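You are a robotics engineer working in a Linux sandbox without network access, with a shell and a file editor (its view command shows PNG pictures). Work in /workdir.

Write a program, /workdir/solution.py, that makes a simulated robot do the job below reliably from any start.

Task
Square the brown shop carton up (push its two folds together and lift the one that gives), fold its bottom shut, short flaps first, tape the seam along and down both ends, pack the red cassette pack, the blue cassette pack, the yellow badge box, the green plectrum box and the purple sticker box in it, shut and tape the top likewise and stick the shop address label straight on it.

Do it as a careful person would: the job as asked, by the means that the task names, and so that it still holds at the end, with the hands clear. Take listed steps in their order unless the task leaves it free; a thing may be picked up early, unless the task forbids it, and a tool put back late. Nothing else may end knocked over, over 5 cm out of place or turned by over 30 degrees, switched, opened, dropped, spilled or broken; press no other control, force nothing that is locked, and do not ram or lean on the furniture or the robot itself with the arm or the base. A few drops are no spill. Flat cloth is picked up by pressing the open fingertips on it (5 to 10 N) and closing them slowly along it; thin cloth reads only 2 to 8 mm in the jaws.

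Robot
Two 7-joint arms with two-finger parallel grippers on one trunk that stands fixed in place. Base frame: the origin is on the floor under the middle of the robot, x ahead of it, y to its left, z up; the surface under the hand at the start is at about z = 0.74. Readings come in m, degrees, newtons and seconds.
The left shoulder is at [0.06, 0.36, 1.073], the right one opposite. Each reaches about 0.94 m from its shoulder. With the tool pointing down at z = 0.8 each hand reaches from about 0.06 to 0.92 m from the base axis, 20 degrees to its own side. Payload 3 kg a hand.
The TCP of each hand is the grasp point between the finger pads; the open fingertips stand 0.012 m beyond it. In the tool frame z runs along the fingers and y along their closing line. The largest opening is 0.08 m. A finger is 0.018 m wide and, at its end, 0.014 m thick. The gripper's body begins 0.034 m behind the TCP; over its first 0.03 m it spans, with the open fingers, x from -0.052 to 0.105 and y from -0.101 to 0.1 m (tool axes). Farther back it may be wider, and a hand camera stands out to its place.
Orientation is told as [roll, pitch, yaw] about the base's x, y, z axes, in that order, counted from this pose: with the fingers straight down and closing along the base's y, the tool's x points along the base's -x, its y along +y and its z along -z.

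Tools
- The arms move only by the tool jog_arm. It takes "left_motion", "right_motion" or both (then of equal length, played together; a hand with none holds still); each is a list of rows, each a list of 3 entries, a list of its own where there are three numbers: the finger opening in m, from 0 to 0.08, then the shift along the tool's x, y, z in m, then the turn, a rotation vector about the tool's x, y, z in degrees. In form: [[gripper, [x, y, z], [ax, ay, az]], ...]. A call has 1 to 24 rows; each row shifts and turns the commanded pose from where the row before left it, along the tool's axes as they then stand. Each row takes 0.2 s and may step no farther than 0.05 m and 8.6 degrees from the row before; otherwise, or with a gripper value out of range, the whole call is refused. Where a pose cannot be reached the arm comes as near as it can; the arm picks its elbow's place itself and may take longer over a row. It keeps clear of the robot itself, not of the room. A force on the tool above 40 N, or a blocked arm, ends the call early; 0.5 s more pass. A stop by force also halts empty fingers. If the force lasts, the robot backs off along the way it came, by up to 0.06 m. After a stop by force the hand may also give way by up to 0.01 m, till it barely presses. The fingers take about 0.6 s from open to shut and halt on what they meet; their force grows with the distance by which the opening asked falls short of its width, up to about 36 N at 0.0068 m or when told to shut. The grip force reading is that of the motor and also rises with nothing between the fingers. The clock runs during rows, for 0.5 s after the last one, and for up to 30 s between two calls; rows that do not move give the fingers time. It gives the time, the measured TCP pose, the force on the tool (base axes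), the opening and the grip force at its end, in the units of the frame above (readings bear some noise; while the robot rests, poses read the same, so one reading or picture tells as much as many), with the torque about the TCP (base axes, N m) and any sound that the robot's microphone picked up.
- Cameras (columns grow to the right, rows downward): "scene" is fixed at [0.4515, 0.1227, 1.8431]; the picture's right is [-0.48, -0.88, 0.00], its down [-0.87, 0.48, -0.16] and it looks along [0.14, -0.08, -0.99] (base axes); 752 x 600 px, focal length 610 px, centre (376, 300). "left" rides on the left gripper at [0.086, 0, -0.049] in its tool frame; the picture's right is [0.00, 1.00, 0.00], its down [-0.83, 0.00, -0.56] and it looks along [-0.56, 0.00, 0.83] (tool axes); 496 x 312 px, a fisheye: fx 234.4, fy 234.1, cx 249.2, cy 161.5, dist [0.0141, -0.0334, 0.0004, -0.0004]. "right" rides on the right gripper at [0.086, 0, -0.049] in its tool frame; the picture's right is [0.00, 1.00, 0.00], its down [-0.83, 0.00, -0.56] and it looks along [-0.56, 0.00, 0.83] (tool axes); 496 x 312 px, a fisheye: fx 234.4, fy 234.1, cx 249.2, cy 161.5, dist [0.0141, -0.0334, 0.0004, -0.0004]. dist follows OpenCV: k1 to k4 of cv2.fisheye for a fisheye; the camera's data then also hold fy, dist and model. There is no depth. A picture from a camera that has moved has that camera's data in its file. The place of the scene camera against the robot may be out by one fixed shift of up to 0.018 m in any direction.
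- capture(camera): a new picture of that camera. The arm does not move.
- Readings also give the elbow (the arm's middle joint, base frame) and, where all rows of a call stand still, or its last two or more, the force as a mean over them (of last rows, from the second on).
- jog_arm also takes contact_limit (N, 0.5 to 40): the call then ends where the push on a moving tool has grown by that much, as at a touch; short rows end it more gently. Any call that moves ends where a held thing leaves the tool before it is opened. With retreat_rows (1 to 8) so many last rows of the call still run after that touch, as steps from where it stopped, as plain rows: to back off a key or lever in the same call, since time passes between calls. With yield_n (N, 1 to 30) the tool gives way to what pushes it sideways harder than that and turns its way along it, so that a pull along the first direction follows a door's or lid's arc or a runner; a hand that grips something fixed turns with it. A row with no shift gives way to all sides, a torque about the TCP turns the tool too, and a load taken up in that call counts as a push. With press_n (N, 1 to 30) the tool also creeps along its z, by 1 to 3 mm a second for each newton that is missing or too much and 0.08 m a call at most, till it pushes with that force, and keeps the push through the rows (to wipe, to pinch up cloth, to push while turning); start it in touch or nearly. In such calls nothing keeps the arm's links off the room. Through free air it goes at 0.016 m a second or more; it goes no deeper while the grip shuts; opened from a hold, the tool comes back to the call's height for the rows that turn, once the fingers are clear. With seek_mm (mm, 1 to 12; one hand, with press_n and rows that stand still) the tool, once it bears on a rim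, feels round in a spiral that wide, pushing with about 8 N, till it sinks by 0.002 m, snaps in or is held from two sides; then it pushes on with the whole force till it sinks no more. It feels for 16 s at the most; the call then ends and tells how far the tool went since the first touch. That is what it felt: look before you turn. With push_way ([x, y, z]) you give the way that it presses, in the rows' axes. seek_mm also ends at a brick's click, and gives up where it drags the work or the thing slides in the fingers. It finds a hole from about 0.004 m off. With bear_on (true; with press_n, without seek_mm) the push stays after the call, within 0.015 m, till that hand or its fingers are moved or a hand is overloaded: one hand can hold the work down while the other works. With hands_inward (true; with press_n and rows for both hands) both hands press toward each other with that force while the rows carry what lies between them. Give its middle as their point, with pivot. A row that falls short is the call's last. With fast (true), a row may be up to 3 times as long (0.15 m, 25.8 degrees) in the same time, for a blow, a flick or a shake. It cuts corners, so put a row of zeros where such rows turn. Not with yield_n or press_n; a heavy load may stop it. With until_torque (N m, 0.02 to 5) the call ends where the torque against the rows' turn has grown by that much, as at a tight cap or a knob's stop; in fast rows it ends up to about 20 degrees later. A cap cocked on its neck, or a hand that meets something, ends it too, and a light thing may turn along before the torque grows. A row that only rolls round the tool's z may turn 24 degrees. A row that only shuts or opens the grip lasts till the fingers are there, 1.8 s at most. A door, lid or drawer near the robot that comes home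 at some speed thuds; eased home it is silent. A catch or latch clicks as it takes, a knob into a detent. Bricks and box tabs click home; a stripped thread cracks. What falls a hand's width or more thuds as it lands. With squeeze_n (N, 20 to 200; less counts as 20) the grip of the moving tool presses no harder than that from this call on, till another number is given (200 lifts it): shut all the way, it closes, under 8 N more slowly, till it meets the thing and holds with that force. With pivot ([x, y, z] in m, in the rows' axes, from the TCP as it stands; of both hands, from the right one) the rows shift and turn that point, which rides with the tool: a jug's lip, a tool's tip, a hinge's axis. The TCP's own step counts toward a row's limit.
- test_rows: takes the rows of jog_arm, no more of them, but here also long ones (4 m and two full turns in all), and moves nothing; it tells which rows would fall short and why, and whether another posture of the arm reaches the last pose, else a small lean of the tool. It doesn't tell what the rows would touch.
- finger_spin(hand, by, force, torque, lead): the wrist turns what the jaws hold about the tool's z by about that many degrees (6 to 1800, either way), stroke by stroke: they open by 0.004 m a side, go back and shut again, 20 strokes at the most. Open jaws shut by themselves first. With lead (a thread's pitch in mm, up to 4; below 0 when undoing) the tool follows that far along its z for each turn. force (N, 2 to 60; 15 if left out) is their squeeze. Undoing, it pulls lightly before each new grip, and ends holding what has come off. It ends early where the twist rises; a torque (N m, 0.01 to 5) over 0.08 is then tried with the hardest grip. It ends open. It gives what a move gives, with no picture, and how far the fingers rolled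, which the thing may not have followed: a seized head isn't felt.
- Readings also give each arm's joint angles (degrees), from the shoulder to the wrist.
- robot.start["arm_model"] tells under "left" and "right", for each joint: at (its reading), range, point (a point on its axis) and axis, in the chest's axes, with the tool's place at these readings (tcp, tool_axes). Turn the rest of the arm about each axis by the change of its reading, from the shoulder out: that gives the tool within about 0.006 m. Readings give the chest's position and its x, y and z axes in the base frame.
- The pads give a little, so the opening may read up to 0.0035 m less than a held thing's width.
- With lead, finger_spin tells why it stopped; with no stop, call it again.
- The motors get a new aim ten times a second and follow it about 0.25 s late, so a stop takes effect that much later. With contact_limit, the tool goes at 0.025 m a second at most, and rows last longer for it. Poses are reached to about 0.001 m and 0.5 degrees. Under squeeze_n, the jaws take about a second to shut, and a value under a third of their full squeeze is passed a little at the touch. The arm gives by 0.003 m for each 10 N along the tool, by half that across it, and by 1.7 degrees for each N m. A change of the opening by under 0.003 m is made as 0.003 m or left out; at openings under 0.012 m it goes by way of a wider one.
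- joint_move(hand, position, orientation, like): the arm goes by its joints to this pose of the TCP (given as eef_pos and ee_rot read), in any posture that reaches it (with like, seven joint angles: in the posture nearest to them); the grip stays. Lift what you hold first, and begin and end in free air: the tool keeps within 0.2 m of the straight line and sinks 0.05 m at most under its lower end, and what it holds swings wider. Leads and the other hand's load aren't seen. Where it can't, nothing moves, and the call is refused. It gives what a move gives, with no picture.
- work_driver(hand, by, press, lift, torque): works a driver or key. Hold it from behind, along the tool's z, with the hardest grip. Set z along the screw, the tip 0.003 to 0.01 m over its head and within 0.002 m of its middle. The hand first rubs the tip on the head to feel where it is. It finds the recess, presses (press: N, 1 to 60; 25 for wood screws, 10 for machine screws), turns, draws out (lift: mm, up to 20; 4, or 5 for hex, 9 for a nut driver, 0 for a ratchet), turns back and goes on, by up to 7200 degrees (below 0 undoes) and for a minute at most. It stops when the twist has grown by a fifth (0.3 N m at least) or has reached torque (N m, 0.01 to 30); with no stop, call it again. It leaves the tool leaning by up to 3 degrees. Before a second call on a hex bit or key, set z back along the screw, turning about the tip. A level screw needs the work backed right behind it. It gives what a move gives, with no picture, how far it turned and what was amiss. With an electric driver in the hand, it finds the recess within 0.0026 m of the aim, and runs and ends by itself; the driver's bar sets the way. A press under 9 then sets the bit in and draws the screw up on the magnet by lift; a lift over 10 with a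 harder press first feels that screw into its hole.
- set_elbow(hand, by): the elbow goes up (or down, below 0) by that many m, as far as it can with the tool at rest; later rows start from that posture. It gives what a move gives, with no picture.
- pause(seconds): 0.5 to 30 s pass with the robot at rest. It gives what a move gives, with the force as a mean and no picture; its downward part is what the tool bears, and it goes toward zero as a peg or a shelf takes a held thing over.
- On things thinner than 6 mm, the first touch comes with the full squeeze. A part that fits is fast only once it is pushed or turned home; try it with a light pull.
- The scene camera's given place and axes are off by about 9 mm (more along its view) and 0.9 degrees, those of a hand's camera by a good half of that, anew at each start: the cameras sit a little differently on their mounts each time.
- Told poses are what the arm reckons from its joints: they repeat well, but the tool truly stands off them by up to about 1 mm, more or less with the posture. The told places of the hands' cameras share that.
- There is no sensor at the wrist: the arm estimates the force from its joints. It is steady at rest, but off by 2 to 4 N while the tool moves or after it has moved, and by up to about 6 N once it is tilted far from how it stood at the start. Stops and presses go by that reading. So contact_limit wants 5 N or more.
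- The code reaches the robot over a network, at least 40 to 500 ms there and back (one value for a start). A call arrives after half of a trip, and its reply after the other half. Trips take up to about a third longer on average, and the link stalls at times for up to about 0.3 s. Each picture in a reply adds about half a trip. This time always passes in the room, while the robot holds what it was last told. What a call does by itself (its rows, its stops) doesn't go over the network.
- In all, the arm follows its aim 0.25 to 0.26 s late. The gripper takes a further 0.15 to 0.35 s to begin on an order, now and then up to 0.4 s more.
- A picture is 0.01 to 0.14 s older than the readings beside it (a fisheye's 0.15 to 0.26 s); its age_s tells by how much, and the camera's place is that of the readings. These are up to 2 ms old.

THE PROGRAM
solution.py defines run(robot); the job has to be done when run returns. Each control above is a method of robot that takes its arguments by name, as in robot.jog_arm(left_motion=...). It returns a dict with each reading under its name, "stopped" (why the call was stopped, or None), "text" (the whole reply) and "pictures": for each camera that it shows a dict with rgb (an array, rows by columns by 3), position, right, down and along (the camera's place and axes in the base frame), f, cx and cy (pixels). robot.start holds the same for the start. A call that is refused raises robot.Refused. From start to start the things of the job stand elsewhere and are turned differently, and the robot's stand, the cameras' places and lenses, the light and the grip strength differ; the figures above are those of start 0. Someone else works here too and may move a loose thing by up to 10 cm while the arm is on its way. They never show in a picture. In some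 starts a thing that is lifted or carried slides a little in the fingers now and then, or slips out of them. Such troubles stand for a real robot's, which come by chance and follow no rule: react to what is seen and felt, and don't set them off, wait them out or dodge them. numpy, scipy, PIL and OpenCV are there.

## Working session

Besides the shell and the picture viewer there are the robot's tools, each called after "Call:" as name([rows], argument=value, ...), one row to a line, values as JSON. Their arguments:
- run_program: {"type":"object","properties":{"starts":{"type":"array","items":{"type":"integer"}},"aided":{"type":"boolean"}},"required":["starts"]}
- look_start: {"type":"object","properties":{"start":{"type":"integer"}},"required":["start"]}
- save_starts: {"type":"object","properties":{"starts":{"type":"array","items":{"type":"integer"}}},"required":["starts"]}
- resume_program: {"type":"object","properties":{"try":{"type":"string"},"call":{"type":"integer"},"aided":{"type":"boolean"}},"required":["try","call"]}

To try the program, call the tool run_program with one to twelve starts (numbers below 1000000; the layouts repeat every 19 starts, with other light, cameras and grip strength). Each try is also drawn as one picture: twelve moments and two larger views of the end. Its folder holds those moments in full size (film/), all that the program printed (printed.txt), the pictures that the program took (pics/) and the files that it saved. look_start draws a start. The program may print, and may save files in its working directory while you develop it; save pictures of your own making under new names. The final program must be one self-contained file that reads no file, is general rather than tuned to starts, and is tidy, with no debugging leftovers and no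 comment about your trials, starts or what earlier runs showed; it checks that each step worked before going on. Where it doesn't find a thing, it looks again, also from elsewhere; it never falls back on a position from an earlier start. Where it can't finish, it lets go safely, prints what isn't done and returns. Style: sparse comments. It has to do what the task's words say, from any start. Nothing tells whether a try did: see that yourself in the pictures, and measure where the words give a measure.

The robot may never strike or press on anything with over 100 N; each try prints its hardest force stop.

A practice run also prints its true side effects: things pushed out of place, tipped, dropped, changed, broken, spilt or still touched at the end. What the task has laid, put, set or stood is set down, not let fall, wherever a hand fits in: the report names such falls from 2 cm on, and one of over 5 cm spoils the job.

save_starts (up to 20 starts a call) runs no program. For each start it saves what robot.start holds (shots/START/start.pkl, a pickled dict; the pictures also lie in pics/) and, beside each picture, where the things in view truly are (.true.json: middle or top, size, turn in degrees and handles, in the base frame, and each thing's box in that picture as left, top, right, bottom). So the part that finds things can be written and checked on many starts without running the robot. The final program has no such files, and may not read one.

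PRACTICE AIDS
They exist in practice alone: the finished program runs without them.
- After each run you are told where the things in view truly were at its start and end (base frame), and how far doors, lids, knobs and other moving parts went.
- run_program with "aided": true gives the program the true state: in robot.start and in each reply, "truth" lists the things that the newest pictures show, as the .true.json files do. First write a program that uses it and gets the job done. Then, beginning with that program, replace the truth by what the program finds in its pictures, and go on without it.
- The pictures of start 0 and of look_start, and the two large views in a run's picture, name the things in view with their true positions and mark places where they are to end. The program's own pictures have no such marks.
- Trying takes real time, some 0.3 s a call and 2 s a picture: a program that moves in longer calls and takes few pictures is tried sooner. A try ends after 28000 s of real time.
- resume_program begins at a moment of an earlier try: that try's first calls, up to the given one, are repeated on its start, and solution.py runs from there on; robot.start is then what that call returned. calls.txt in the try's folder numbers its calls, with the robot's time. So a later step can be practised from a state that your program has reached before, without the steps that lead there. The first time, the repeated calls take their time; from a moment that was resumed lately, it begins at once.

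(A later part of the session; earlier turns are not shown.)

```bash
cd /workdir; cat src/g_items.py src/j_tape.py src/l_job.py
```

```text
from f_poses import *
# ---------------------------------------------------------------- handling the items

SOFT_GRIP, FULL_GRIP = 20, 200


@dataclass
class Grasp:
    """How a hand takes an item: the camera's bearing from the item's length, and the hand's lean."""
    hand: str
    side: int
    roll: float
    pitch: float
    offset: float

    @property
    def fits_carton(self):
        return self.side % 180 == 0 and self.roll == 0 and abs(self.pitch) < 12 and self.offset >= 0

    def width(self, item):
        return item.size[1 if self.side % 180 == 0 else 0]

    def pose(self, item):
        camera = heading(item.pose[2] + self.side)
        R = aim(-Z, camera)
        tall = item.size[2] > 0.045
        point = item.foot + (item.size[2] - (0.01 if tall else 0.002)) * Z
        if self.side % 180 == 0 and item.size[0] < 0.09:
            point += self.offset * item.size[0] * camera
        opening = min(0.08, self.width(item) + 0.016)
        return point, turn(R[:, 0], self.roll) @ turn(R[:, 1], self.pitch) @ R, opening


def backed(pose, by):
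    return (pose[0] - by * pose[1][:, 2], *pose[1:])


class Handler(World):
    """Picks items up and sets them down."""

    def __init__(self, robot):
        super().__init__(robot)
        self.held = None
        self.place = self.keep_free = None

    def can_reach(self, hand, pose, obstacles, room=0.004):
        """Whether the hand gets to a pose, coming along its fingers."""
        way = [backed(pose, by) for by in (0.09, 0.03, 0)]
        if gap(np.concatenate([hand_shape(*p) for p in way]), obstacles) < room:
            return False
        return self.rig.arms[hand].posture(way, "down", obstacles)[1] > 0.4

    def grasps(self, item, obstacles):
        """The ways to take an item, best first."""
        near = "left" if item.pose[1] > -0.03 else "right"

        def cost(g):
            camera_away = heading(item.pose[2] + g.side) @ (X + SIDE[g.hand] * -Y)
            return 6 * (not g.fits_carton) + 2 * (g.hand != near) + (g.roll ** 2 + g.pitch ** 2) / 150 + camera_away / 4

        options = itertools.product(HANDS, (0, 180, 90, 270), (0, -9, 9, -18, 18), (0, -9, 9, -20, 20), (0.29, -0.1))
        for grasp in sorted((Grasp(*option) for option in options), key=cost):
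            if grasp.width(item) < 0.072 and self.can_reach(grasp.hand, grasp.pose(item), obstacles):
                yield grasp

    def ready_to_pack(self, colour, item):
        """Whether the item can be taken straight into the open carton once its turn comes."""
        earlier = list(ITEMS)[:list(ITEMS).index(colour) + 1]
        obstacles = np.concatenate([self.obstacles("carton", *earlier), open_carton(self.place).boxes()])
        grasps = (Grasp(hand, side, 0, pitch, 0.29) for pitch in (0, 9, -9) for hand in HANDS for side in (0, 180))
        return any(self.can_reach(grasp.hand, grasp.pose(item), obstacles, 0.007) for grasp in grasps)

    def loosest(self, colour):
        """The item itself if the fingers get around it, or else its nearest neighbour that they do."""
        shape = self.items[colour].boxes()
        order = sorted(self.items, key=lambda c: gap(self.items[c].boxes(), shape))
        return next((c for c in order if next(self.grasps(self.items[c], self.obstacles(c)), None)), colour)

    def refind(self, colour, views=()):
        item = views and self.find_item(colour, views)
        self.items[colour] = item or self.search(lambda v: self.find_item(colour, v))
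        return self.items[colour]

    def reach_for(self, colour, grasp):
        """Goes down around an item, looking on the way; tells whether it is between the fingers."""
        rig, hand, item = self.rig, grasp.hand, self.items[colour]
        self.home(OTHER[hand])
        self.travel(hand, (*backed(grasp.pose(item), 0.09)[:2], 0.08), "down", then=[grasp.pose(item)])
        seen = self.refind(colour, [self.view(hand)])
        seen.pose[2] = item.pose[2] + wrap(seen.pose[2] - item.pose[2], 180)
        if norm((seen.pose - item.pose) / (0.008, 0.008, 8)) > 1 or not np.allclose(seen.size, item.size):
            return False
        pose = grasp.pose(seen)
        rig.move(hand, backed(pose, 0.05), step=0.014, dwell=2)
        met = rig.move(hand, pose, step=0.01, contact_limit=10)
        if not met and drift(self.view(hand), seen.boxes(), colour, 0.02 * np.array([X, Y])) < 0.008:
            return True
        rig.move(hand, backed(pose, 0.09), step=0.012, dwell=2)
        self.refind(colour, [self.view(hand)])
        return False

    def pick(self, colour):
        rig = self.rig
        for _ in range(5):
            grasp = next(self.grasps(self.items[colour], self.obstacles(colour)), None)
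            if grasp is None:
                self.refind(colour)
            elif self.reach_for(colour, grasp):
                break
        else:
            raise Setback(f"the fingers do not get around the {ITEMS[colour][0]}")
        hand, (p, R) = grasp.hand, rig.told[grasp.hand]
        rig.fingers(hand, 0.0, squeeze_n=SOFT_GRIP)
        self.held = colour, grasp, placed(self.items[colour].boxes(), -R.T @ p, R.T)
        self.check_hold()
        rig.shift(hand, 0.015 * Z, step=0.005, dwell=2)
        self.check_hold()
        rig.shift(hand, 0.065 * Z, step=0.015)
        self.check_hold()
        return grasp

    def check_hold(self):
        colour, grasp, _ = self.held
        if abs(self.rig.width(grasp.hand) - grasp.width(self.items[colour])) > 0.007:
            raise Setback(f"the {ITEMS[colour][0]} is not in the fingers")

    def carry(self, pose, then):
        colour, grasp, load = self.held
        self.rig.travel(grasp.hand, pose[:2], "down", self.obstacles(colour), load, [then])
        self.check_hold()

    def let_go(self, clear):
        colour, grasp, _ = self.held
        rig, hand = self.rig, grasp.hand
        rig.fingers(hand, min(0.08, grasp.width(self.items[colour]) + clear))
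        self.held = None
        rig.move(hand, backed(rig.told[hand], 0.04), step=0.012)

    def parking_spot(self):
        """A free place for the held item, from which it can be taken for packing."""
        colour, grasp, _ = self.held
        item, obstacles = self.items[colour], self.obstacles(colour)
        free = cv2.distanceTransform(self.bare.astype(np.uint8), cv2.DIST_L2, 3) * 0.01
        cells = GRID[::2, ::2][(free > 0.6 * item.size[0] + 0.01)[::2, ::2]]
        cells = cells[(cells[:, 0] < 0.8) & (cells[:, 1] * SIDE[grasp.hand] < 0.3)]
        cells = cells[np.argsort(np.linalg.norm(cells - item.foot, axis=1))]
        for room, cell in itertools.product((0.035, 0.015), cells):
            for yaw in (0, 90):
                spot = replace(item, pose=np.r_[cell[:2], item.pose[2] + wrap(yaw - item.pose[2], 180)])
                shape = spot.boxes()
                if gap(shape, obstacles[1:]) < room or gap(shape, self.keep_free) < room / 2:
                    continue
                if self.can_reach(grasp.hand, grasp.pose(spot), obstacles, 0.008) and self.ready_to_pack(colour, spot):
                    return spot
        raise Setback("there is no free place on the table")

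    def set_down(self, spot):
        colour, grasp, _ = self.held
        pose = grasp.pose(spot)[:2]
        self.carry(lifted(pose, 0.08), pose)
        self.rig.move(grasp.hand, lifted(pose, 0.025), step=0.014)
        self.rig.move(grasp.hand, lifted(pose, -0.001), step=0.006, contact_limit=8)
        self.let_go(0.016)
        self.items[colour] = spot
        self.rig.move(grasp.hand, (*backed(pose, 0.1), 0.08), dwell=2)
        self.refind(colour, [self.view(grasp.hand)])

    def park(self, colour):
        self.pick(colour)
        self.set_down(self.parking_spot())

    def withdraw(self, hand):
        """Backs a hand off and up, gently, into free air."""
        rig = self.rig
        for _ in range(4):
            rig.told[hand] = rig.pose(hand)
            if gap(hand_shape(*rig.told[hand], rig.width(hand)), self.obstacles()) > 0.06:
                return
            try:
                rig.move(hand, backed(rig.told[hand], 0.025), step=0.01, contact_limit=15)
                rig.shift(hand, 0.06 * Z, step=0.01, contact_limit=15)
            except Setback as setback:
                print(f"while backing off: {setback}")

    def drop_task(self):
        """After a setback: sets a held item down, or looks for it if it is gone."""
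        if not self.held:
            return
        colour, grasp, _ = self.held
        try:
            self.check_hold()
        except Setback:
            self.rig.fingers(grasp.hand, min(0.08, self.rig.width(grasp.hand) + 0.012))
            self.held = None
            self.withdraw(grasp.hand)
            self.rig.fingers(grasp.hand, 0.08)
            self.refind(colour, [self.view(grasp.hand)])
            return
        self.rig.told[grasp.hand] = self.rig.pose(grasp.hand)
        self.rig.shift(grasp.hand, 0.1 * Z, step=0.01)
        self.set_down(self.parking_spot())
from i_flaps import *
# ---------------------------------------------------------------- taping

# The hand leans toward the handle's end, so that its camera backs the handle.
GUN_HOLD = DOWN @ turn(Y, -18)
HANDLE_WIDTH = 0.022


def handle_pose(gun, up=0.0):
    axes = turn(Z, gun.pose[2])
    return gun.foot + axes @ GUN_GRIP + up * Z, axes @ GUN_HOLD


class Taper(Packer):
    """Runs the tape gun over the seam while the left hand holds the carton."""

    def __init__(self, robot):
        super().__init__(robot)
        self.gun_grasp = None

    @property
    def gun_load(self):
        return placed(GUN_BODY, *self.gun_grasp)

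    def check_gun(self):
        if abs(self.rig.width("right") - HANDLE_WIDTH) > 0.005:
            raise Setback("the tape gun is not in the fingers")

    def take_gun(self):
        rig = self.rig
        for _ in range(4):
            gun = self.gun
            above = handle_pose(gun, 0.17)[0] - 0.03 * heading(gun.pose[2]), turn(Z, gun.pose[2]) @ DOWN, 0.08
            self.travel("right", above, "down", then=[handle_pose(gun)])
            rig.pause(0.5)
            self.gun = self.find_gun([self.view("right")]) or self.search(self.find_gun, HANDS[::-1])
            self.gun.pose[2] = gun.pose[2] + wrap(self.gun.pose[2] - gun.pose[2])
            if norm((self.gun.pose - gun.pose) / (0.015, 0.015, 10)) < 1:
                break
        else:
            raise Setback("the tape gun keeps moving")
        rig.move("right", (*handle_pose(self.gun, 0.05), 0.045), step=0.02, dwell=2)
        if rig.move("right", handle_pose(self.gun), step=0.01, contact_limit=12):
            raise Setback("the fingers met something above the tape gun's handle")
        rig.move("right", (*handle_pose(self.gun), 0.0), dwell=9, squeeze_n=FULL_GRIP)
        self.gun_grasp = -GUN_HOLD.T @ GUN_GRIP, GUN_HOLD.T
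        self.check_gun()
        rig.shift("right", 0.015 * Z, step=0.005, dwell=2)
        self.check_gun()
        rig.shift("right", 0.14 * Z, step=0.02)
        self.check_gun()

    def return_gun(self):
        rig = self.rig
        rig.travel("right", handle_pose(self.gun, 0.155), "down", self.obstacles("gun"), self.gun_load, [handle_pose(self.gun)])
        rig.move("right", handle_pose(self.gun, 0.04), step=0.014)
        rig.move("right", handle_pose(self.gun, -0.003), step=0.005, contact_limit=10)
        rig.fingers("right", 0.045)
        self.gun_grasp = None
        rig.shift("right", 0.15 * Z, step=0.015)

    def pinch_seam(self):
        """The left hand draws both long flaps together at the left end and bears down on them."""
        rig, carton = self.rig, self.carton
        start = min(*carton.flaps[2:], 60)

        def at(angle):
            return seam_pose(carton, angle, -0.075, 0.62, radius=np.interp(angle, [36, 50], [0.074, 0.066]))

        beside = hand_shape(*roller_pose(carton, self.gun_grasp, 1.3, 8))
        self.travel("left", (*lifted(at(start), 0.08)[:2], 0.08), "down", then=[at(92)], beside=beside)
        rig.move("left", at(start), step=0.012)
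        rig.move("left", [*map(at, np.linspace(start + 5, 92, 9)), lifted(at(92), -0.004)], step=0.006, dwell=2)
        carton.flaps[:] = 90

    def bear_on(self, pose, way, rest, least, most):
        """Shifts the gun until it pushes against `way` with a force in that range; gives the shift."""
        shift = 0.0
        for _ in range(9):
            force = (self.rig.force("right") - rest) @ way
            if least <= force <= most:
                return shift
            shift += np.clip((force - (least + most) / 2) / 2500, -0.002, 0.003)
            self.rig.move("right", (pose[0] + shift * way, *pose[1:]), step=0.003, dwell=1)
        raise Setback("the roller does not find the carton")

    def run_tape(self):
        """Lays one strip up the right wall, along the seam and down the left wall, and cuts it."""
        rig, carton = self.rig, self.carton
        u, v = carton.u, carton.v

        def roller(mark, lean, **options):
            return roller_pose(carton, self.gun_grasp, mark, lean, **options)

        def free(along, height, lean):
            return gun_pose(carton, self.gun_grasp, along, height, lean)

        rig.move("right", free(0.14, 0.005, 8), step=0.014, dwell=2)
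        rest = rig.force("right")
        rig.sounds.clear()
        rig.move("right", roller(-0.044, 8), step=0.006, dwell=2)
        rig.move("right", [roller(k, 8, least=0) for k in np.linspace(0, 1, 9)] + [roller(1.04, 8)], step=0.004, dwell=1)
        longer = self.bear_on(roller(1.04, 8), Z, rest, 5, 10)
        self.gun_grasp = self.gun_grasp[0] + longer * self.gun_grasp[1][:, 0], self.gun_grasp[1]
        rig.move("right", roller(1.3, 8), step=0.006, dwell=2)
        if not rig.heard("rip"):
            raise Setback("no tape comes off the roll")

        p, R = rig.told["left"]
        upright = aim(-Z, -u)
        aside = carton.centre - 0.36 * u + 0.36 * Z + 0.1 * v, upright, 0.07
        rig.move("left", [(p + 0.03 * Z, R), (p + 0.1 * Z - 0.2 * u, upright), aside], step=0.03)
        rig.move("right", [roller(k, np.interp(k, [1.3, 1.95], [8, 55])) for k in np.linspace(1.3, 1.95, 22)], step=0.01, dwell=2)
        hold = carton.centre + 0.06 * u + 0.055 * Z, upright
        above = hold[0] + 0.29 * Z + 0.03 * v, upright
        beside = rig.sweep("right", [roller(3, 70), roller(3.05, 70), roller(3.05, 28)])
        self.travel("left", aside, "down", then=[above, hold], beside=beside)
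        rig.move("left", [above, lifted(hold, 0.016)])
        rig.move("left", hold, step=0.004, dwell=2)

        around = [roller(k, np.interp(k, [2, 3], [57, 70]), force=0, least=-1, off=0.002) for k in (2.3, 2.5, 2.75, 3, 3.008)]
        rig.move("right", [roller(2, 57), roller(2.1, 58, force=2, least=0), *around], step=0.004, dwell=1)
        rig.move("right", roller(3.008, 70, force=6.5), step=0.003, dwell=1)
        further = self.bear_on(roller(3.008, 70, force=6.5), -u, rest, 4.5, 8.5)
        carton = carton.moved(*(carton.centre - further * u)[:2], carton.pose[2])
        for mark in (3.02, 3.033, 3.047):
            rig.move("right", roller(mark, 70, force=6.5), step=0.004, dwell=1)
        whole = not rig.heard("snap")
        rig.sounds.clear()
        for lean in (55, 48, 42, 38, 34, 31, 28):
            rig.move("right", free(-0.121, 0.0, lean), step=0.005, deg=3, dwell=2)
            if rig.heard("snap"):
                break
        rig.move("right", free(-0.16, 0.01, 50), step=0.01)
        rig.move("left", [lifted(hold, 0.03), above, aside])
        rig.move("right", [free(-0.16, 0.12, 45), free(0.14, 0.13, 12)])
        return whole

    def tape(self):
        rig = self.rig
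        self.take_gun()
        self.see_carton(["left"])
        self.pinch_seam()
        ready = gun_pose(self.carton, self.gun_grasp, 0.15, 0.12, 8)
        then = [roller_pose(self.carton, self.gun_grasp, *at) for at in ((-0.044, 8), (1.3, 8), (2, 57), (3.05, 70), (3.05, 28))]
        rig.travel("right", ready[:2], "gun", self.obstacles("gun"), self.gun_load, then)
        self.check_gun()
        self.run_tape()
        self.return_gun()
        self.see_flaps(90)
        if min(self.carton.flaps[2:]) < 75:
            raise Setback("the tape does not hold the flaps")

    def close_end(self):
        self.see_flaps(self.carton.flaps)
        self.shut()
        self.tape()
        self.carton.flaps[:] = 90
        self.carton.sealed = True
from j_tape import *
# ---------------------------------------------------------------- the job


class Job(Taper):
    def steps(self):
        return [
            ("find the things", self.survey),
            ("make room for the carton", lambda: (self.plan(), self.drag())),
            ("square the carton up", self.square),
            ("turn it bottom up", lambda: self.turn_to(UPTURNED)),
            ("shut and tape its bottom", self.close_end),
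            ("turn it upright", lambda: self.turn_to(UPRIGHT)),
            ("spread its top flaps", self.spread_flaps),
            *((f"pack the {name}", lambda colour=colour: self.pack(colour)) for colour, (name, _) in ITEMS.items()),
            ("shut and tape its top", self.close_end),
            ("clear the hands", lambda: self.home(*HANDS)),
        ]

    def recover(self):
        """Puts down what the hands hold and takes them into free air."""
        self.drop_task()
        for hand in HANDS:
            self.withdraw(hand)
        if self.gun_grasp:
            self.return_gun()

    def attempt(self, name, step):
        for _ in range(5):
            try:
                step()
                return True
            except Setback as setback:
                print(f"{name}: {setback}")
            try:
                self.recover()
            except Setback as setback:
                print(f"{name}, while recovering: {setback}")
        return False


def run(robot):
    job = Job(robot)
    steps = job.steps()
    while steps and job.attempt(*steps[0]):
        steps.pop(0)
    if steps:
        print("Not done: " + "; ".join(name for name, _ in steps) + ".")
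    else:
        print("The carton is packed, taped and labelled.")
```

```bash
cd /workdir; cat src/h_carton.py src/i_flaps.py
```

```text
from g_items import *
# ---------------------------------------------------------------- squaring and turning the carton

# How far the fingers push past the folds at each angle: hard until the carton gives, then lightly.
OPENING_ARC = ((2, 0.011), (5, 0.011), (10, 0.007), (16, 0.005), (24, 0.003), (35, 0.003), (45, 0.002),
               (55, 0.002), (60, 0.002), (65, 0.001), (70, 0.001), (75, 0.001), (80, 0.001), (84, 0.001))


def low_part(boxes):
    return boxes[corners(boxes).reshape(len(boxes), 8, 3)[..., 2].min(1) < TABLE + 0.1]


def sheet(carton):
    return placed(block((-0.19, 0.19), (-0.129, 0.129), (0, 0.012)), at_height(carton.pose, TABLE), turn(Z, carton.pose[2]))


def between(a, b, t):
    return a.moved(*(a.pose + t * (b.pose - a.pose))[:3])


class Folder(Handler):
    """Squares the carton up, turns it over and works its flaps."""

    def __init__(self, robot):
        super().__init__(robot)
        self.flat_place = None
        self.slide = 0.0

    def standing_things(self):
        return self.obstacles("carton", *ITEMS)[2:]

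    def plan(self):
        """Chooses where to work: within both arms' reach, on the table, and clear of gun and feeder."""
        fixed, options = self.standing_things(), []
        for yaw in (-90, -97, -83):
            room = low_part(work_room(vec(0, 0, yaw)))
            for x, y in itertools.product(np.arange(0.44, 0.57, 0.015), np.arange(-0.14, 0.021, 0.02)):
                place = vec(x, y, yaw)
                if x > self.edge + 0.1 + abs(yaw + 90) * 0.002:
                    shape = placed(room, at_height(place, 0), np.eye(3))
                    clear = min(gap(shape, fixed), 0.03)
                    if clear > -0.02:
                        options.append((norm((place - (0.49, -0.05, -90)) / (0.06, 0.07, 6)) - 100 * clear, place, shape))
        best = None
        for cost, place, shape in sorted(options, key=lambda option: option[0])[:25]:
            for slide in (0.143, 0.07, 0.0):
                flat = flat_carton(*lying_place(place) - np.r_[(slide - 0.08) * heading(place[2])[:2], 0])
                squaring = low_part(squaring_room(flat, slide))
                room = np.concatenate([shape, squaring])
                in_the_way = sum(gap(room, item.boxes()) < 0.012 for item in self.items.values())
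                total = cost - 150 * min(gap(squaring, fixed), 0.02) + 0.4 * in_the_way
                if best is None or total < best[0]:
                    best = total, place, flat, slide, room
        if best is None:
            raise Setback("there is no room to work on the carton")
        _, self.place, self.flat_place, self.slide, self.keep_free = best

    def drag_way(self):
        """Stops for the flat carton on its way to its place, clear of gun and feeder, and the room it sweeps."""
        fixed, start, goal = self.standing_things(), self.carton, self.flat_place
        best = None
        shifts = sorted(itertools.product((0, -0.04, 0.04, -0.08), (0, -0.05, 0.05)), key=norm)
        for shift, share in itertools.product(shifts, (0.5, 0.0, 1.0)):
            via = between(start, goal, 0.5)
            via = between(start, goal, share).moved(*(via.pose[:2] + shift), between(start, goal, share).pose[2])
            if via.pose[0] < self.edge + 0.07:
                continue
            way = [between(a, b, t) for a, b in ((start, via), (via, goal)) for t in np.linspace(0, 1, 7)[1:]]
            room = np.concatenate([sheet(c) for c in way])
            clear = min(gap(room, fixed), gap(sheet(start), fixed), 0.015) - 0.02 * norm(shift) - 0.001 * (share != 0.5)
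            if best is None or clear > best[0]:
                best = clear, way, room
        return best[1:]

    def clear_room(self):
        """Sets aside the items that stand where the carton or the hands will be, or too close to them."""
        def misplaced(colour):
            item = self.items[colour]
            return gap(item.boxes(), self.keep_free) < 0.006 or not self.ready_to_pack(colour, item)

        working = self.keep_free
        if self.carton.pose[3] < 20:
            self.keep_free = np.concatenate([working, self.drag_way()[1]])
        try:
            for _ in range(10):
                colour = next(filter(misplaced, self.items), None)
                if colour:
                    self.park(self.loosest(colour))
        finally:
            self.keep_free = working

    def see_flat_carton(self):
        """Looks from above the folds; gives the views."""
        above = apart(self.carton, pair(drag_pose, self.carton, 0.25), 0.06)
        self.bring_both([above, pair(drag_pose, self.carton), pair(drag_pose, self.flat_place)], "down")
        self.rig.pause(0.5)
        views = [self.view(h) for h in HANDS]
        self.fit_carton(views, [self.carton], np.zeros(9))
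        return views

    def drag(self):
        """Slides the flat carton to its place with the fingertips on top of it."""
        rig = self.rig
        for _ in range(4):
            self.clear_room()
            before = self.carton
            self.update_items(self.see_flat_carton())
            if norm((self.carton.pose - self.flat_place.pose)[:3] / (0.008, 0.008, 2.5)) < 1:
                return
            way, room = self.drag_way()
            if norm(self.carton.centre - before.centre) > 0.01 or any(gap(room, t.boxes()) < 0.003 for t in self.items.values()):
                continue
            rig.both([pair(drag_pose, self.carton, up) for up in (0.1, 0.03)])
            rig.both([pair(drag_pose, self.carton)], step=0.006, dwell=1)
            rig.both([pair(drag_pose, c) for c in way], step=0.012, deg=3, dwell=1)
            self.carton = way[-1]
            rig.both([pair(drag_pose, self.carton, up) for up in (0.02, 0.12)])
        raise Setback("the flat carton is not at its place")

    def update_items(self, views):
        """Follows items that somebody has moved."""
        for colour, item in self.items.items():
            shape = item.boxes()
            good, bad, _ = Cover(views, shape, colour, 0.02).counts(shape)
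            if bad > 0.5 * good + 20:
                self.items[colour] = self.find_item(colour, views) or item

    def see_carton(self, hands=HANDS, posture="down", guesses=None, corner=2, bottom=2, top=2):
        """Looks at the squared carton; the numbers say how unsure its corners and flaps are, in degrees."""
        if len(hands) == 1:
            self.travel(hands[0], look_pose(self.carton, hands[0], posture), posture)
        else:
            self.bring_both([pair(look_pose, self.carton, posture)], posture)
        self.rig.pause(0.5)
        views = [self.view(h) for h in hands]
        slack = np.r_[corner, [0 if self.carton.sealed else bottom] * 4, [top] * 4]
        self.fit_carton(views, guesses or [self.carton], slack)
        return views

    def open_up(self):
        """Pushes the folds together, lifts the right one, and bends the corners past square."""
        rig, carton, level = self.rig, self.carton, {h: 0.0 for h in HANDS}

        def folds(angle, overlap, up=0.0):
            return {h: fold_pose(carton, h, angle, overlap, self.slide, level[h] + up) for h in HANDS}

        p, R, _ = folds(84, 0)["left"]
        away = [(p - 0.015 * carton.u + 0.01 * Z, R), (p - 0.14 * carton.u + 0.16 * Z, R)]
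        for h, last in (("left", away), ("right", [folds(134, 0)["right"]])):
            self.travel(h, folds(2, -0.008, 0.1)[h], "down", then=[folds(a, 0)[h] for a in (2, 24, 45, 65, 84)] + last)
        rig.both([folds(2, -0.008, 0.02)], step=0.02)
        rig.both([folds(2, -0.008, 0.003)], step=0.004)
        level = self.feel_table(folds(2, -0.008))
        rig.both([folds(2, -0.008), folds(*OPENING_ARC[0])], step=0.004, dwell=1)
        self.carton = carton.opened(60, self.slide)
        rig.both([folds(*point) for point in OPENING_ARC[1:]], step=0.008, deg=4)
        rig.move("right", folds(87, 0, -0.004)["right"], step=0.003)
        rig.move("left", away, step=0.015)
        self.bend_corners(87)

    def feel_table(self, poses):
        """How much higher than expected each hand finds the table."""
        rig, level = self.rig, {}
        before = {h: rig.force(h)[2] for h in HANDS}
        for depth in (0.002, 0.004, 0.006):
            lower = {h: (at_height(poses[h][0], TABLE + 0.012 - depth), *poses[h][1:]) for h in HANDS if h not in level}
            rig.go(step=0.001, dwell=2, **lower)
            for h in HANDS:
                if h not in level and (abs(rig.force(h)[2] - before[h]) > 4 or depth > 0.005):
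                    level[h] = rig.pose(h)[0][2] - TABLE - 0.0122
            if len(level) == 2:
                return level

    def bend_corners(self, start):
        """Bends the corners well past square, twice, and eases them back to it."""
        def sweep(a, b, up):
            angles = np.linspace(a, b, int(abs(b - a) / 4) + 2)
            self.rig.move("right", [fold_pose(self.carton, "right", angle, up=up) for angle in angles], step=0.012, dwell=4)

        for begin, end in ((start, 95), (95, 87)):
            sweep(begin, 134, -0.002)
            sweep(134, end, -0.001)
        self.rig.shift("right", 0.02 * Z + 0.004 * self.carton.u, step=0.005)
        self.rig.shift("right", 0.05 * self.carton.u + 0.04 * Z, step=0.015)
        self.carton = self.carton.opened(88)

    def square(self):
        if self.carton.pose[3] < 20:
            self.drag()
            self.open_up()
        for allowed in (4, 6, 9, 12):
            self.see_carton(corner=30)
            angle = self.carton.pose[3]
            if abs(angle - 90) < allowed:
                return
            if angle < 20:
                raise Setback("the carton has fallen flat again")
            start = fold_pose(self.carton, "right", angle, -0.008, up=-0.002)
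            then = [start, *(fold_pose(self.carton, "right", a) for a in (90, 134))]
            self.rig.shift("left", 0.05 * Z - 0.06 * self.carton.u)
            self.travel("right", (start[0] + 0.05 * Z + 0.02 * self.carton.u, *start[1:]), "down", then=then)
            self.rig.move("right", start, step=0.01)
            self.bend_corners(angle)
        raise Setback("the carton does not stay square")

    def true_up(self):
        """Pushes the sharp corners of the upturned carton together."""
        rig, carton = self.rig, self.carton
        start = carton.pose[3]
        rig.both([{h: lifted(shear_pose(carton, h, start, 0.05), up) for h in HANDS} for up in (0.08, 0)], deg=7)
        rig.both([pair(shear_pose, carton, start, off) for off in (0.012, -0.001)], step=0.006, dwell=1)
        rig.both([pair(shear_pose, carton, a, -0.002) for a in np.linspace(start, 98, 9)], step=0.003, dwell=2)
        rig.both([pair(shear_pose, carton, a) for a in np.linspace(98, 90, 5)], step=0.003)
        rig.both([pair(shear_pose, carton, 90, 0.04)], step=0.008)
        carton.pose[3] = 88
        rig.both([pair(look_pose, carton, "inward")], step=0.03, deg=6)
        self.see_carton(posture="inward", corner=10)

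    def flip(self, quarter):
        """Pinches the end walls and gives the carton a quarter turn (or none) just off the table."""
        rig, carton = self.rig, self.carton
        roll = (carton.roll + quarter) % 4
        goal = lying_place(self.place) if roll % 2 else self.place

        def at(t, **options):
            return pair(flip_pose, carton, goal, quarter, t, **options)

        rig.both([at(0, off=0.05, up=0.08), at(0, off=0.03)], deg=7)
        rig.both([at(0)], step=0.004, dwell=2)
        up = 0.006 if quarter else 0.0005
        after = replace(carton.moved(*goal), roll=roll)
        try:
            rig.both([at(0, up=0.7 * up), *(at(t, up=up) for t in np.linspace(0, 1, 19)), at(1, up=0.001)],
                     step=0.012, deg=5.1, dwell=2)
            self.carton = after
        finally:
            rig.both([apart(after, rig.told, 0.035)], step=0.008)
        rig.both([pair(look_pose, after, "inward")], step=0.03, deg=6)
        self.see_carton(posture="inward", guesses=[after, replace(after, roll=carton.roll)], corner=6, bottom=4, top=4)

    def turn_to(self, roll):
        """Turns the carton until it stands that way up at its place, with its corners square."""
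        guesses = [replace(self.carton, roll=(self.carton.roll + k) % 4) for k in (0, 1, -1)]
        self.see_carton(posture="inward", guesses=guesses, corner=6)
        pushes = 0
        for _ in range(12):
            skew = 0 if self.carton.sealed else 90 - self.carton.pose[3]
            if self.carton.roll == LYING and skew > 12:
                self.square()
                self.see_carton(posture="inward")
            elif self.carton.roll != roll:
                self.flip(1 if self.carton.roll < roll else -1)
            elif skew > 2.5 + 2.5 * pushes:
                self.true_up()
                pushes += 1
            elif norm((self.carton.pose[:3] - self.place) / (0.018, 0.018, 6)) > 1:
                self.flip(0)
            else:
                return
        raise Setback("the carton keeps slipping from the fingers")
from h_carton import *
# ---------------------------------------------------------------- flaps and packing

# The hands' roll and opening while they fold the near long flap over the short ones.
NEAR_FLAP = ((42, 0.066), (48, 0.054), (54, 0.043), (58, 0.033), (60, 0.024), (60, 0.016))
# Where the TCP lets each item go: along, across and above the carton's middle, roll, pitch, camera's side.
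SEATS = {
    "red": (0.059, 0, 0.027, 15, 0, -1),
    "blue": (-0.059, 0, 0.029, -15, 0, -1),
    "yellow": (0, 0.017, 0.001, 0, 5, -1),
    "green": (0, 0.017, 0.016, 0, 0, -1),
    "purple": (0, -0.017, 0.002, 0, 5, 1),
}


def seat_pose(carton, colour, up=0.0):
    along, across, height, roll, pitch, camera = SEATS[colour]
    along -= np.sign(along) * min(0.008, up / 4)
    R = aim(-Z, camera * carton.v)
    R = turn(carton.v, -roll) @ turn(R[:, 1], pitch) @ R
    return carton.centre + along * carton.u + across * carton.v + (height + up) * Z, R


class Packer(Folder):
    """Works the flaps and fills the carton."""

    def see_flaps(self, expected, posture="down"):
        """Looks at the standing carton after its upper flaps were worked."""
        before = replace(self.carton, pose=self.carton.pose.copy())
        self.carton.flaps[:] = expected
        unsure = {"bottom" if self.carton.roll == UPTURNED else "top": 25}
        return self.see_carton(posture=posture, guesses=[self.carton, before], **unsure)

    def leave_short_flap(self, hand):
        rig, carton = self.rig, self.carton
        rig.move(hand, [straddle_pose(carton, hand, 92, opening, 60) for opening in (0.022, 0.028, 0.034)], dwell=2)
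        rig.move(hand, straddle_pose(carton, hand, 92, 0.034, 60, lift=0.008), step=0.005)
        rig.move(hand, straddle_pose(carton, hand, 92, 0.034, 60, lift=0.008, back=0.07), step=0.01)

    def leave_seam(self):
        p, R = self.rig.told["left"]
        self.rig.move("left", [(p + 0.02 * Z, R, 0.04), (p + 0.04 * Z, R, 0.07), (p + 0.1 * Z, R, 0.08)], step=0.005)

    def fold_flaps(self):
        """Folds the short flaps, then the long ones, which stay low enough to keep the short ones down."""
        rig, carton = self.rig, self.carton
        start = min(*carton.flaps[:2], 5) - 5
        above = {h: lifted(straddle_pose(carton, h, start, lift=0.05), 0.12) for h in HANDS}
        self.bring_both([above, *(pair(straddle_pose, carton, *args) for args in ([start], [92], [92, 0.016, 60]))], "inward")
        rig.both([pair(straddle_pose, carton, start, lift=lift) for lift in (0.05, 0.004)], step=0.02)
        rig.both([pair(straddle_pose, carton, angle) for angle in np.linspace(start, 92, 19)], step=0.006, dwell=2)
        for roll, opening in NEAR_FLAP:
            rig.both([pair(straddle_pose, carton, 92, opening, roll)], deg=3, dwell=2)
        carton.flaps[:2] = 90
        self.leave_short_flap("left")
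        rig.shift("left", 0.12 * Z - 0.03 * carton.u)
        p, R, opening = seam_pose(carton, 0, -0.1, 0.3, 0.01)
        self.travel("left", (p + 0.1 * Z, R, opening), "down", then=[seam_pose(carton, a, -0.02, 0.3) for a in (0, 94)],
                    beside=rig.shape("right"))
        rig.move("left", [lifted(seam_pose(carton, 0, -0.02, 0.3, 0.02), up) for up in (0.05, 0)], step=0.02)
        rig.move("left", [seam_pose(carton, a, -0.02, 0.3) for a in np.linspace(0, 60, 13)], step=0.006, dwell=2)
        self.leave_short_flap("right")
        rig.move("left", [seam_pose(carton, a, -0.02, 0.3) for a in np.linspace(60, 94, 8)], step=0.006, dwell=2)
        rig.pause(2)
        self.leave_seam()
        rig.shift("right", 0.08 * carton.u + 0.15 * Z)
        self.see_flaps([89, 89, 42, 42])

    def shut(self):
        for _ in range(3):
            flaps = self.carton.flaps
            shorts_in = min(flaps[:2]) > 40
            if shorts_in and min(flaps[2:]) > 28:
                return
            if max(flaps[2:]) > (28 if shorts_in else 3):
                self.bend_flaps(True, -1, -max(flaps[2:]), 25, 5)
                self.see_flaps([*flaps[:2], -5, -5])
            if min(flaps[2:]) < -14 or min(flaps[:2]) < -35:
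                self.raise_flaps()
            self.fold_flaps()
        raise Setback("the flaps do not stay folded")

    def bend_flaps(self, long, side, start, most, end):
        """Pushes two opposite flaps from leaning out by `start` to `most`, and eases off to `end`."""
        rig, carton = self.rig, self.carton

        def at(angle, **options):
            return pair(flap_pose, carton, long, angle, side, **options)

        off = 0.008 if side < 0 else 0.0
        self.bring_both([apart(carton, at(start, off=off, up=0.11), 0.06), at(start), at(most), at(end, up=0.13)], "down")
        rig.both([at(start, off=off, up=0.11), at(start, off=off)], step=0.015)
        rig.both([at(angle) for angle in np.linspace(start, most, 20)], step=0.01, dwell=3)
        above = at(end, off=0.005, up=0.13)
        rig.both([at(angle) for angle in np.linspace(most, end, 7)] + [above, apart(carton, above, 0.06)], step=0.015)

    def spread_flaps(self):
        """Bends the top flaps outward, so that a hand can reach into the carton."""
        for _ in range(3):
            flaps = self.carton.flaps.copy()
            if max(flaps[:2]) < -55 and max(flaps[2:]) < -45:
                return
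            if max(flaps[:2]) >= -55:
                self.bend_flaps(False, -1, -max(flaps[:2]), 125, 60)
            if max(flaps[2:]) >= -45:
                self.bend_flaps(True, -1, -max(flaps[2:]), 110, 45)
            self.see_flaps([-66, -66, -57, -57])
        raise Setback("the top flaps do not stay spread")

    def raise_flaps(self):
        flaps = self.carton.flaps.copy()
        if min(flaps[2:]) < -14:
            self.bend_flaps(True, 1, 23 - min(flaps[2:]), -13, 30)
        if min(flaps[:2]) < -35:
            self.bend_flaps(False, 1, 22 - min(flaps[:2]), -2, 30)
        self.see_flaps([-20, -20, -5, -5])

    def holds(self, colour, views):
        """Whether the item is seen inside the carton."""
        carton, size = self.carton, ITEMS[colour][1]
        places = [p - carton.centre for view in views for p in blobs(view, colour, TABLE + 0.06, 0.5 * size[0] * size[1])]
        return any(abs(p @ carton.u) < 0.11 and abs(p @ carton.v) < 0.08 for p in places)

    def pack(self, colour):
        rig = self.rig
        if colour not in self.items:
            return
        for _ in range(3):
            grasp = self.pick(colour)
            if grasp.fits_carton:
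                break
            self.set_down(self.parking_spot())
        else:
            raise Setback(f"no grip on the {ITEMS[colour][0]} fits into the carton")
        hand = grasp.hand
        for _ in range(3):
            before = self.carton.centre
            self.carry(seat_pose(self.carton, colour, 0.21), seat_pose(self.carton, colour))
            rig.pause(0.5)
            self.fit_carton([self.view(hand, grown(self.held[2], 0.004))], [self.carton], np.r_[np.zeros(5), [2] * 4])
            if norm(self.carton.centre - before) < 0.015:
                break
        rig.move(hand, seat_pose(self.carton, colour, 0.115), step=0.02)
        self.check_hold()
        rig.move(hand, [seat_pose(self.carton, colour, up) for up in (0.032, 0)], step=0.01, contact_limit=8)
        if rig.pose(hand)[0][2] > seat_pose(self.carton, colour, 0.018)[0][2]:
            raise Setback(f"the {ITEMS[colour][0]} does not go into the carton")
        self.let_go(0.006)
        rig.move(hand, seat_pose(self.carton, colour, 0.1), step=0.015)
        rig.move(hand, (seat_pose(self.carton, colour, 0.21)[0], aim(-Z, SEATS[colour][5] * self.carton.v), 0.08), dwell=2)
        view = self.view(hand)
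        if not self.holds(colour, [view]):
            self.refind(colour, [view])
            raise Setback(f"the {ITEMS[colour][0]} is not in the carton")
        del self.items[colour]
```

```bash
cd /workdir; cat src/c_see.py
```

```text
from b_things import *
# ---------------------------------------------------------------- seeing

# hue, hue tolerance, least and most saturation, once the table is made grey
COLOURS = {
    "card": (33, 9, 0.28, 1.0),
    "floor": (30, 14, 0.22, 1.0),
    "red": (2, 13, 0.3, 1.0),
    "gun": (0, 9, 0.5, 1.0),
    "yellow": (48, 8, 0.55, 1.0),
    "green": (127, 28, 0.22, 1.0),
    "blue": (222, 16, 0.3, 1.0),
    "purple": (267, 20, 0.25, 1.0),
}
MOUNT_SIGMA = vec(0.003, 0.003, 0.006, 0.35, 0.35, 0.35)


class Lens:
    """A hand camera: its fisheye, the error of its mount and its colour cast."""

    def __init__(self, picture):
        self.focal = vec(picture["f"], picture["fy"])
        self.middle = vec(picture["cx"], picture["cy"])
        self.dist = np.array(picture["dist"])
        self.mount = np.zeros(6)
        self.grey = None
        rows, columns = np.shape(picture["rgb"])[:2]
        flat = (np.dstack(np.meshgrid(np.arange(columns), np.arange(rows))) - self.middle) / self.focal
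        radius = np.linalg.norm(flat, axis=2) + 1e-9
        angles = np.linspace(0, 1.4, 400)
        angle = np.interp(radius, self.bent(angles), angles)
        self.rays = np.dstack([flat * (np.sin(angle) / radius)[..., None], np.cos(angle)])
        self.field = angle < 1.05

    def bent(self, angle):
        return angle * np.polyval([*self.dist[::-1], 1], angle ** 2)


class View:
    """A picture taken at rest, with the robot's own parts masked out."""

    def __init__(self, picture, lens, robot_shape, edge):
        self.lens = lens
        self.told = np.array(picture["position"]), np.array([picture[k] for k in ("right", "down", "along")])
        self.origin, axes = self.stance()
        self.rays = lens.rays @ axes
        self.ground = self.on_plane(TABLE)
        x, y = self.ground[..., 0], self.ground[..., 1]
        self.over_table = (x > edge + 0.01) & (x < 1.1) & (y > -0.74) & (y < 0.62)
        coarse = self.rays[1::3, 1::3]
        hidden = struck(self.origin, coarse.reshape(-1, 3), robot_shape).reshape(coarse.shape[:2])
        hidden = cv2.resize(cv2.dilate(hidden.astype(np.uint8), np.ones((3, 3))), x.shape[::-1])
        self.clear = lens.field & (hidden == 0)
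        rgb = cv2.GaussianBlur(np.asarray(picture["rgb"], np.float32), (0, 0), 0.7)
        self.rgb = rgb / self.table_colour(rgb)
        self.hue, self.sat, self.value = cv2.split(cv2.cvtColor(self.rgb, cv2.COLOR_RGB2HSV))
        self.masks = {}

    def table_colour(self, rgb):
        pixels = rgb[self.clear & self.over_table][::7] + 1
        grey, spread = self.lens.grey, 0.15
        if grey is None:
            grey, spread = np.float32([110, 102, 88]), 0.3
        for limit in (spread, 0.12):
            ratio = pixels / grey
            plain = (ratio.min(1) > (1 - limit) * ratio.max(1)) & (ratio[:, 1] > 0.35)
            if plain.sum() > 800:
                grey = np.median(pixels[plain], axis=0)
        if self.lens.grey is None:
            self.lens.grey = grey
        return grey

    def stance(self, mount=None):
        mount = self.lens.mount if mount is None else mount
        position, axes = self.told
        return position + mount[:3] @ axes, spun(mount[3:]) @ axes

    def project(self, points, mount=None):
        origin, axes = self.stance(mount)
        q = (points - origin) @ axes.T
        radius = np.hypot(q[..., 0], q[..., 1]) + 1e-12
        angle = np.minimum(np.arctan2(radius, q[..., 2]), 1.4)
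        return self.lens.middle + self.lens.focal * q[..., :2] * (self.lens.bent(angle) / radius)[..., None]

    def on_plane(self, z):
        return self.origin + self.rays * ((z - self.origin[2]) / np.minimum(self.rays[..., 2:], -1e-3))

    def mask(self, colour):
        if colour not in self.masks:
            if colour == "table":
                found = (self.sat < 0.22) & (self.value > 0.3)
            elif colour == "black":
                found = (self.value < 0.5) & (self.value * self.sat < 0.14)
            elif colour == "white":
                found = ((self.sat < 0.2) & (self.value > 1.3)).astype(np.uint8)
                found = cv2.morphologyEx(found, cv2.MORPH_CLOSE, np.ones((5, 5))) > 0
            else:
                hue, tolerance, least, most = COLOURS[colour]
                found = (np.abs(wrap(self.hue - hue)) < tolerance) & (self.sat > least) & (self.sat <= most)
                found &= self.value * self.sat > (0.04 if colour == "floor" else 0.08)
            self.masks[colour] = found & self.clear
        return self.masks[colour]

    def tint(self, colour):
        """A picture, linear in the pixels, that is high on the colour and low on the table."""
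        if colour == "white":
            return self.rgb.mean(2)
        if colour == "gun":
            return self.rgb[..., 0] - self.rgb[..., 1]
        pure = cv2.cvtColor(np.float32([[[COLOURS[colour][0], 1, 1]]]), cv2.COLOR_HSV2RGB)[0, 0]
        return self.rgb @ unit(pure - pure.mean()).astype(np.float32)

    def backdrop(self, colour):
        if colour in ("white", "card"):
            return (self.mask("table") | self.mask("black")) & ~self.mask(colour)
        return self.clear & ~self.mask("gun") if colour == "gun" else self.mask("table")

    def sample(self, image, pixels):
        pixels = pixels.astype(np.float32)
        return cv2.remap(image.astype(np.float32), pixels[..., 0], pixels[..., 1], cv2.INTER_LINEAR)

    def evidence(self, boxes, colour, margin):
        """Rays near the shape, their weight (+1 on the colour, -1 on the backdrop) and their pixel count."""
        weight = (self.mask(colour) & self.over_table).astype(np.float32) - self.backdrop(colour)
        points = corners(boxes)
        middle = (points.min(0) + points.max(0)) / 2
        radius = np.linalg.norm(points - middle, axis=1).max() + margin
        away = norm(middle - self.origin)
        cone = np.sqrt(1 - min(radius / away, 0.97) ** 2)
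        near = (self.rays @ unit(middle - self.origin) > cone) & self.clear & (self.over_table | (weight < 0))
        if colour == "card":
            near &= ~self.mask("black")
        step = max(1, int(np.sqrt(near.sum() / 2500)))
        near = near[::step, ::step]
        return self.rays[::step, ::step][near], weight[::step, ::step][near], step ** 2

    def outline(self, boxes):
        """Points on the silhouette: their box, their place in it, their pixel and its outward normal."""
        origin = self.stance()[0]
        owners, spots = [], []
        for index, box in enumerate(boxes):
            away = norm(box[0] - origin)
            for axis in range(3):
                count = int(round(2 * norm(box[1 + axis]) / away * self.lens.focal[0] / 4))
                along = (2 * np.arange(count) + 1) / max(count, 1) - 1
                for signs in itertools.product((-1.0, 1.0), repeat=2):
                    spot = np.insert(np.tile(signs, (count, 1)), axis, along, axis=1)
                    spots.append(np.column_stack([np.ones(count), spot]))
                    owners.append(np.tile([index, axis], (count, 1)))
        spots, (owner, axis) = np.concatenate(spots), np.concatenate(owners).T
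        points = np.einsum("ni,nij->nj", spots, boxes[owner])
        sight = points - origin
        across = np.cross(sight, boxes[owner, 1 + axis])
        across *= 2e-4 / (np.linalg.norm(across, axis=1, keepdims=True) + 1e-12)
        sign = np.sign(np.einsum("nj,nj->n", across, points - boxes[owner, 0]))[:, None]
        keep = ~struck(origin, sight + sign * across, boxes) & ~struck(origin, sight + 15 * sign * across, boxes)
        pixels = self.project(points[keep])
        tangent = self.project(points[keep] + 0.01 * boxes[owner, 1 + axis][keep]) - pixels
        normal = tangent[:, ::-1] * (1, -1) / (np.linalg.norm(tangent, axis=1, keepdims=True) + 1e-12)
        outward = self.project((points + sign * across)[keep]) - pixels
        return owner[keep], spots[keep], pixels, normal * np.sign((normal * outward).sum(1))[:, None]

    def trace(self, boxes, colour, reach):
        """Finds the picture's edge across the silhouette; gives the points for which there is one."""
        owner, spots, pixels, normal = self.outline(boxes)
        if not len(owner):
            return owner, spots, pixels, normal
        steps = np.arange(-reach - 3, reach + 3.1, 0.5)
        line = pixels[:, None] + steps[:, None] * normal[:, None]
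        inside = self.sample(self.mask(colour), line)[:, 1:-11] > 0.5
        outside = self.sample(self.backdrop(colour), line)[:, 11:-1] > 0.5
        tint = self.sample(self.tint(colour), line)
        drop = tint[:, :-4] - tint[:, 4:]
        before, peak, after = drop[:, 3:-5], drop[:, 4:-4], drop[:, 5:-3]
        edge = inside & outside & (peak >= before) & (peak > after) & (peak > 0.02)
        best = np.where(edge, peak / (1 + (steps[6:-6] / reach) ** 2), 0).argmax(1)
        rows = np.arange(len(best))
        a, b, c = before[rows, best], peak[rows, best], after[rows, best]
        offset = steps[6:-6][best] + 0.25 * (a - c) / np.minimum(a - 2 * b + c, -1e-6)
        found = edge[rows, best]
        return owner[found], spots[found], (pixels + offset[:, None] * normal)[found], normal[found]


def misses(view, traced, boxes, mount=None):
    owner, spots, pixels, normal = traced
    points = np.einsum("ni,nij->nj", spots, boxes[owner])
    return ((view.project(points, mount) - pixels) * normal).sum(1)


def adjust(residual, x, prior, sigma, scale):
    """Robust least squares with a prior; gives the estimate and its standard errors."""
    free = np.flatnonzero(sigma)
    x, error = x.copy(), sigma.copy()
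    for _ in range(3):
        r = residual(x)
        slopes = np.column_stack([(residual(x + 0.01 * sigma * (np.arange(len(x)) == i)) - r) * 100 for i in free])
        weighted = slopes / (1 + (r / scale) ** 2)[:, None] ** 2
        spread = np.linalg.inv(weighted.T @ slopes + np.eye(len(free)))
        x[free] -= sigma[free] * (spread @ (weighted.T @ r + (x - prior)[free] / sigma[free]))
        error[free] = sigma[free] * np.sqrt(np.diag(spread))
    return x, error


def snap(model, x, prior, sigma, views, colour):
    """Pulls a model's silhouette onto the edges in the views."""
    for reach, scale in ((7, 5), (4, 2.5), (3, 1.3)):
        traces = [view.trace(model(x), colour, reach) for view in views]

        def residual(p):
            boxes = model(p)
            return np.concatenate([misses(v, t, boxes) for v, t in zip(views, traces)])

        x, error = adjust(residual, x, prior, sigma, scale)
    return x, error


class Cover:
    """Scores how well a shape covers one colour in some views."""

    def __init__(self, views, boxes, colour, margin):
        self.data = [(view.origin, *view.evidence(boxes, colour, margin)) for view in views]
        self.total = sum((weight > 0).sum() * area for _, _, weight, area in self.data) + 1

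    def counts(self, boxes):
        """Pixels within the shape: of the colour, of the backdrop, and in all."""
        total = np.zeros(3)
        for origin, rays, weight, area in self.data:
            met = weight[struck(origin, rays, boxes)]
            total += area * vec((met > 0).sum(), (met < 0).sum(), len(met))
        return total

    def score(self, boxes):
        good, bad, _ = self.counts(boxes)
        return (good - bad) / self.total

    def match(self, boxes):
        """Near 1 where the shape is filled with the colour and little of it lies just outside."""
        good, bad, seen = self.counts(boxes)
        spill = self.counts(grown(boxes, 0.012))[0] - good
        return (good - bad - spill) / max(seen, 120)

    def scan(self, model, x, indices, values):
        """Tries the values in turn for each of some parameters."""
        for i in [*indices] * 2:
            trials = [np.where(np.arange(len(x)) == i, value, x) for value in (x[i], *values)]
            x = max(trials, key=lambda p: self.score(model(p)) - 2e-5 * abs(p[i] - x[i]))
        return x

    def climb(self, model, x, sigma, rounds=4):
        prior, scale = x, np.where(sigma > 0, sigma, 1)

        def worth(p):
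            return self.score(model(p)) - 0.001 * (((p - prior) / scale) ** 2).sum()

        best = worth(x)
        for size in 0.5 ** np.arange(1, rounds + 1):
            for _ in range(6):
                before = best
                for i, sign in itertools.product(np.flatnonzero(sigma), (1, -1)):
                    trial = x + sign * size * sigma * (np.arange(len(x)) == i)
                    value = worth(trial)
                    if value > best:
                        x, best = trial, value
                if best < before + 1e-3:
                    break
        return x, best


def drift(view, boxes, colour, steps):
    """How far a shape is from where the view shows it, along the given steps; inf if it is not there."""
    def model(x):
        return placed(boxes, x @ steps, np.eye(3))

    cover = Cover([view], boxes, colour, 0.04)
    x, _ = cover.climb(model, np.zeros(len(steps)), np.ones(len(steps)))
    return norm(x @ steps) if cover.match(model(x)) > 0.35 else np.inf


def blobs(view, colour, z, area):
    """Places, on the plane z, of the patches of a colour that could be a thing of that area."""
    found = (view.mask(colour) & view.over_table).astype(np.uint8)
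    found = cv2.morphologyEx(cv2.morphologyEx(found, cv2.MORPH_CLOSE, np.ones((3, 3))), cv2.MORPH_OPEN, np.ones((3, 3)))
    count, labels = cv2.connectedComponents(found)
    points = view.on_plane(z)
    cell = ((points - view.origin) ** 2).sum(2) / view.lens.focal.prod()
    out = []
    for i in range(1, count):
        weight = cell[labels == i]
        if 0.2 * area < weight.sum() < 5 * area:
            out.append(np.average(points[labels == i], axis=0, weights=weight))
    return out


def find(shapes, colour, views, yaws, allowed=lambda thing: True):
    """The best fit of any of the shapes to the patches of a colour, and how well it matches."""
    span = np.ptp(corners(shapes[0]), axis=0)
    area = min(span[0] * span[1], 4 * np.prod(np.linalg.norm(shapes[0][:, 1:3], axis=2), axis=1).sum())
    places = []
    for view in views:
        for p in blobs(view, colour, TABLE + corners(shapes[0])[:, 2].max() * 0.75, area):
            if all(norm(p - q) > 0.025 for q in places):
                places.append(p)
    best, best_match = None, 0
    sigma = vec(0.02 + 0.1 * span[0], 0.02 + 0.1 * span[0], 25)
    for p in places:
        cover = Cover(views, Thing(shapes[0], np.r_[p[:2], 0]).boxes(), colour, 0.04)
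        for shape in shapes:
            trials = [Thing(shape, np.r_[p[:2], yaw]) for yaw in yaws]
            thing = max(trials, key=lambda t: cover.score(t.boxes()))
            thing.pose, _ = cover.climb(thing.boxes, thing.pose, sigma)
            match = cover.match(thing.boxes())
            if match > best_match and allowed(thing):
                best, best_match = thing, match
    if best:
        best.pose, _ = snap(best.boxes, best.pose, best.pose, vec(0.005, 0.005, 5), views, colour)
    return best, best_match


def table_edge(views):
    """The x of the table's near edge."""
    xs, ys = np.arange(0.1, 0.55, 0.004), np.arange(-0.7, 0.48, 0.02)
    grid = np.dstack([*np.meshgrid(xs, ys), np.full((len(ys), len(xs)), TABLE)])
    starts = []
    for view in views:
        pixels = view.project(grid)
        bare = cv2.erode((view.sample(view.mask("table"), pixels) > 0.5).astype(np.uint8), np.ones((1, 9)), anchor=(0, 0))
        floor = view.sample(view.mask("floor"), pixels) > 0.5
        starts += [xs[i] for i, row in zip(bare.argmax(1), floor) if i > 4 and row[i - 4]]
    votes = [(np.abs(np.array(starts) - x) < 0.009).sum() for x in xs]
    if max(votes) < 8:
        raise Setback("the table's edge is not in view")
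    first = next(x for x, count in zip(xs, votes) if count > 0.5 * max(votes))
    return float(np.median([x for x in starts if abs(x - first) < 0.02]))


def wall_line(view):
    """The y at which the floor meets the wall on the left."""
    xs, ys = np.arange(-0.3, 0.4, 0.02), np.arange(0.45, 0.8, 0.005)
    pixels = view.project(np.dstack([*np.meshgrid(xs, ys), np.zeros((len(ys), len(xs)))]))
    floor = view.sample(view.mask("floor"), pixels) > 0.5
    ends = [ys[np.argmin(np.r_[line[:-1], False])] for line in floor.T if line[:5].all()]
    return float(np.median(ends)) if ends else 0.55


def calibrate(sightings, lenses):
    """Fits both camera mounts together with things seen from several sides: (thing, colour, views)."""
    x = np.concatenate([lens.mount for lens in lenses] + [thing.pose[:3] for thing, _, _ in sightings])
    sigma = np.concatenate([MOUNT_SIGMA] * 2 + [vec(0.02, 0.02, 10)] * len(sightings))
    prior = np.r_[np.zeros(12), x[12:]]
    for reach, scale in ((7, 6), (5, 3), (3, 1.5), (3, 1.0)):
        traces = [[v.trace(thing.boxes(), colour, reach) for v in views] for thing, colour, views in sightings]

        def residual(p):
            out = []
            for (thing, _, views), traced, pose in zip(sightings, traces, p[12:].reshape(-1, 3)):
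                boxes = thing.boxes(np.r_[pose, thing.pose[3:]])
                out += [misses(v, t, boxes, p[:12].reshape(2, 6)[lenses.index(v.lens)]) for v, t in zip(views, traced)]
            return np.concatenate(out)

        x, _ = adjust(residual, x, prior, sigma, scale)
        for lens, mount in zip(lenses, x[:12].reshape(2, 6)):
            lens.mount = mount
        for (thing, _, _), pose in zip(sightings, x[12:].reshape(-1, 3)):
            thing.pose[:3] = pose
    return residual(x)
```

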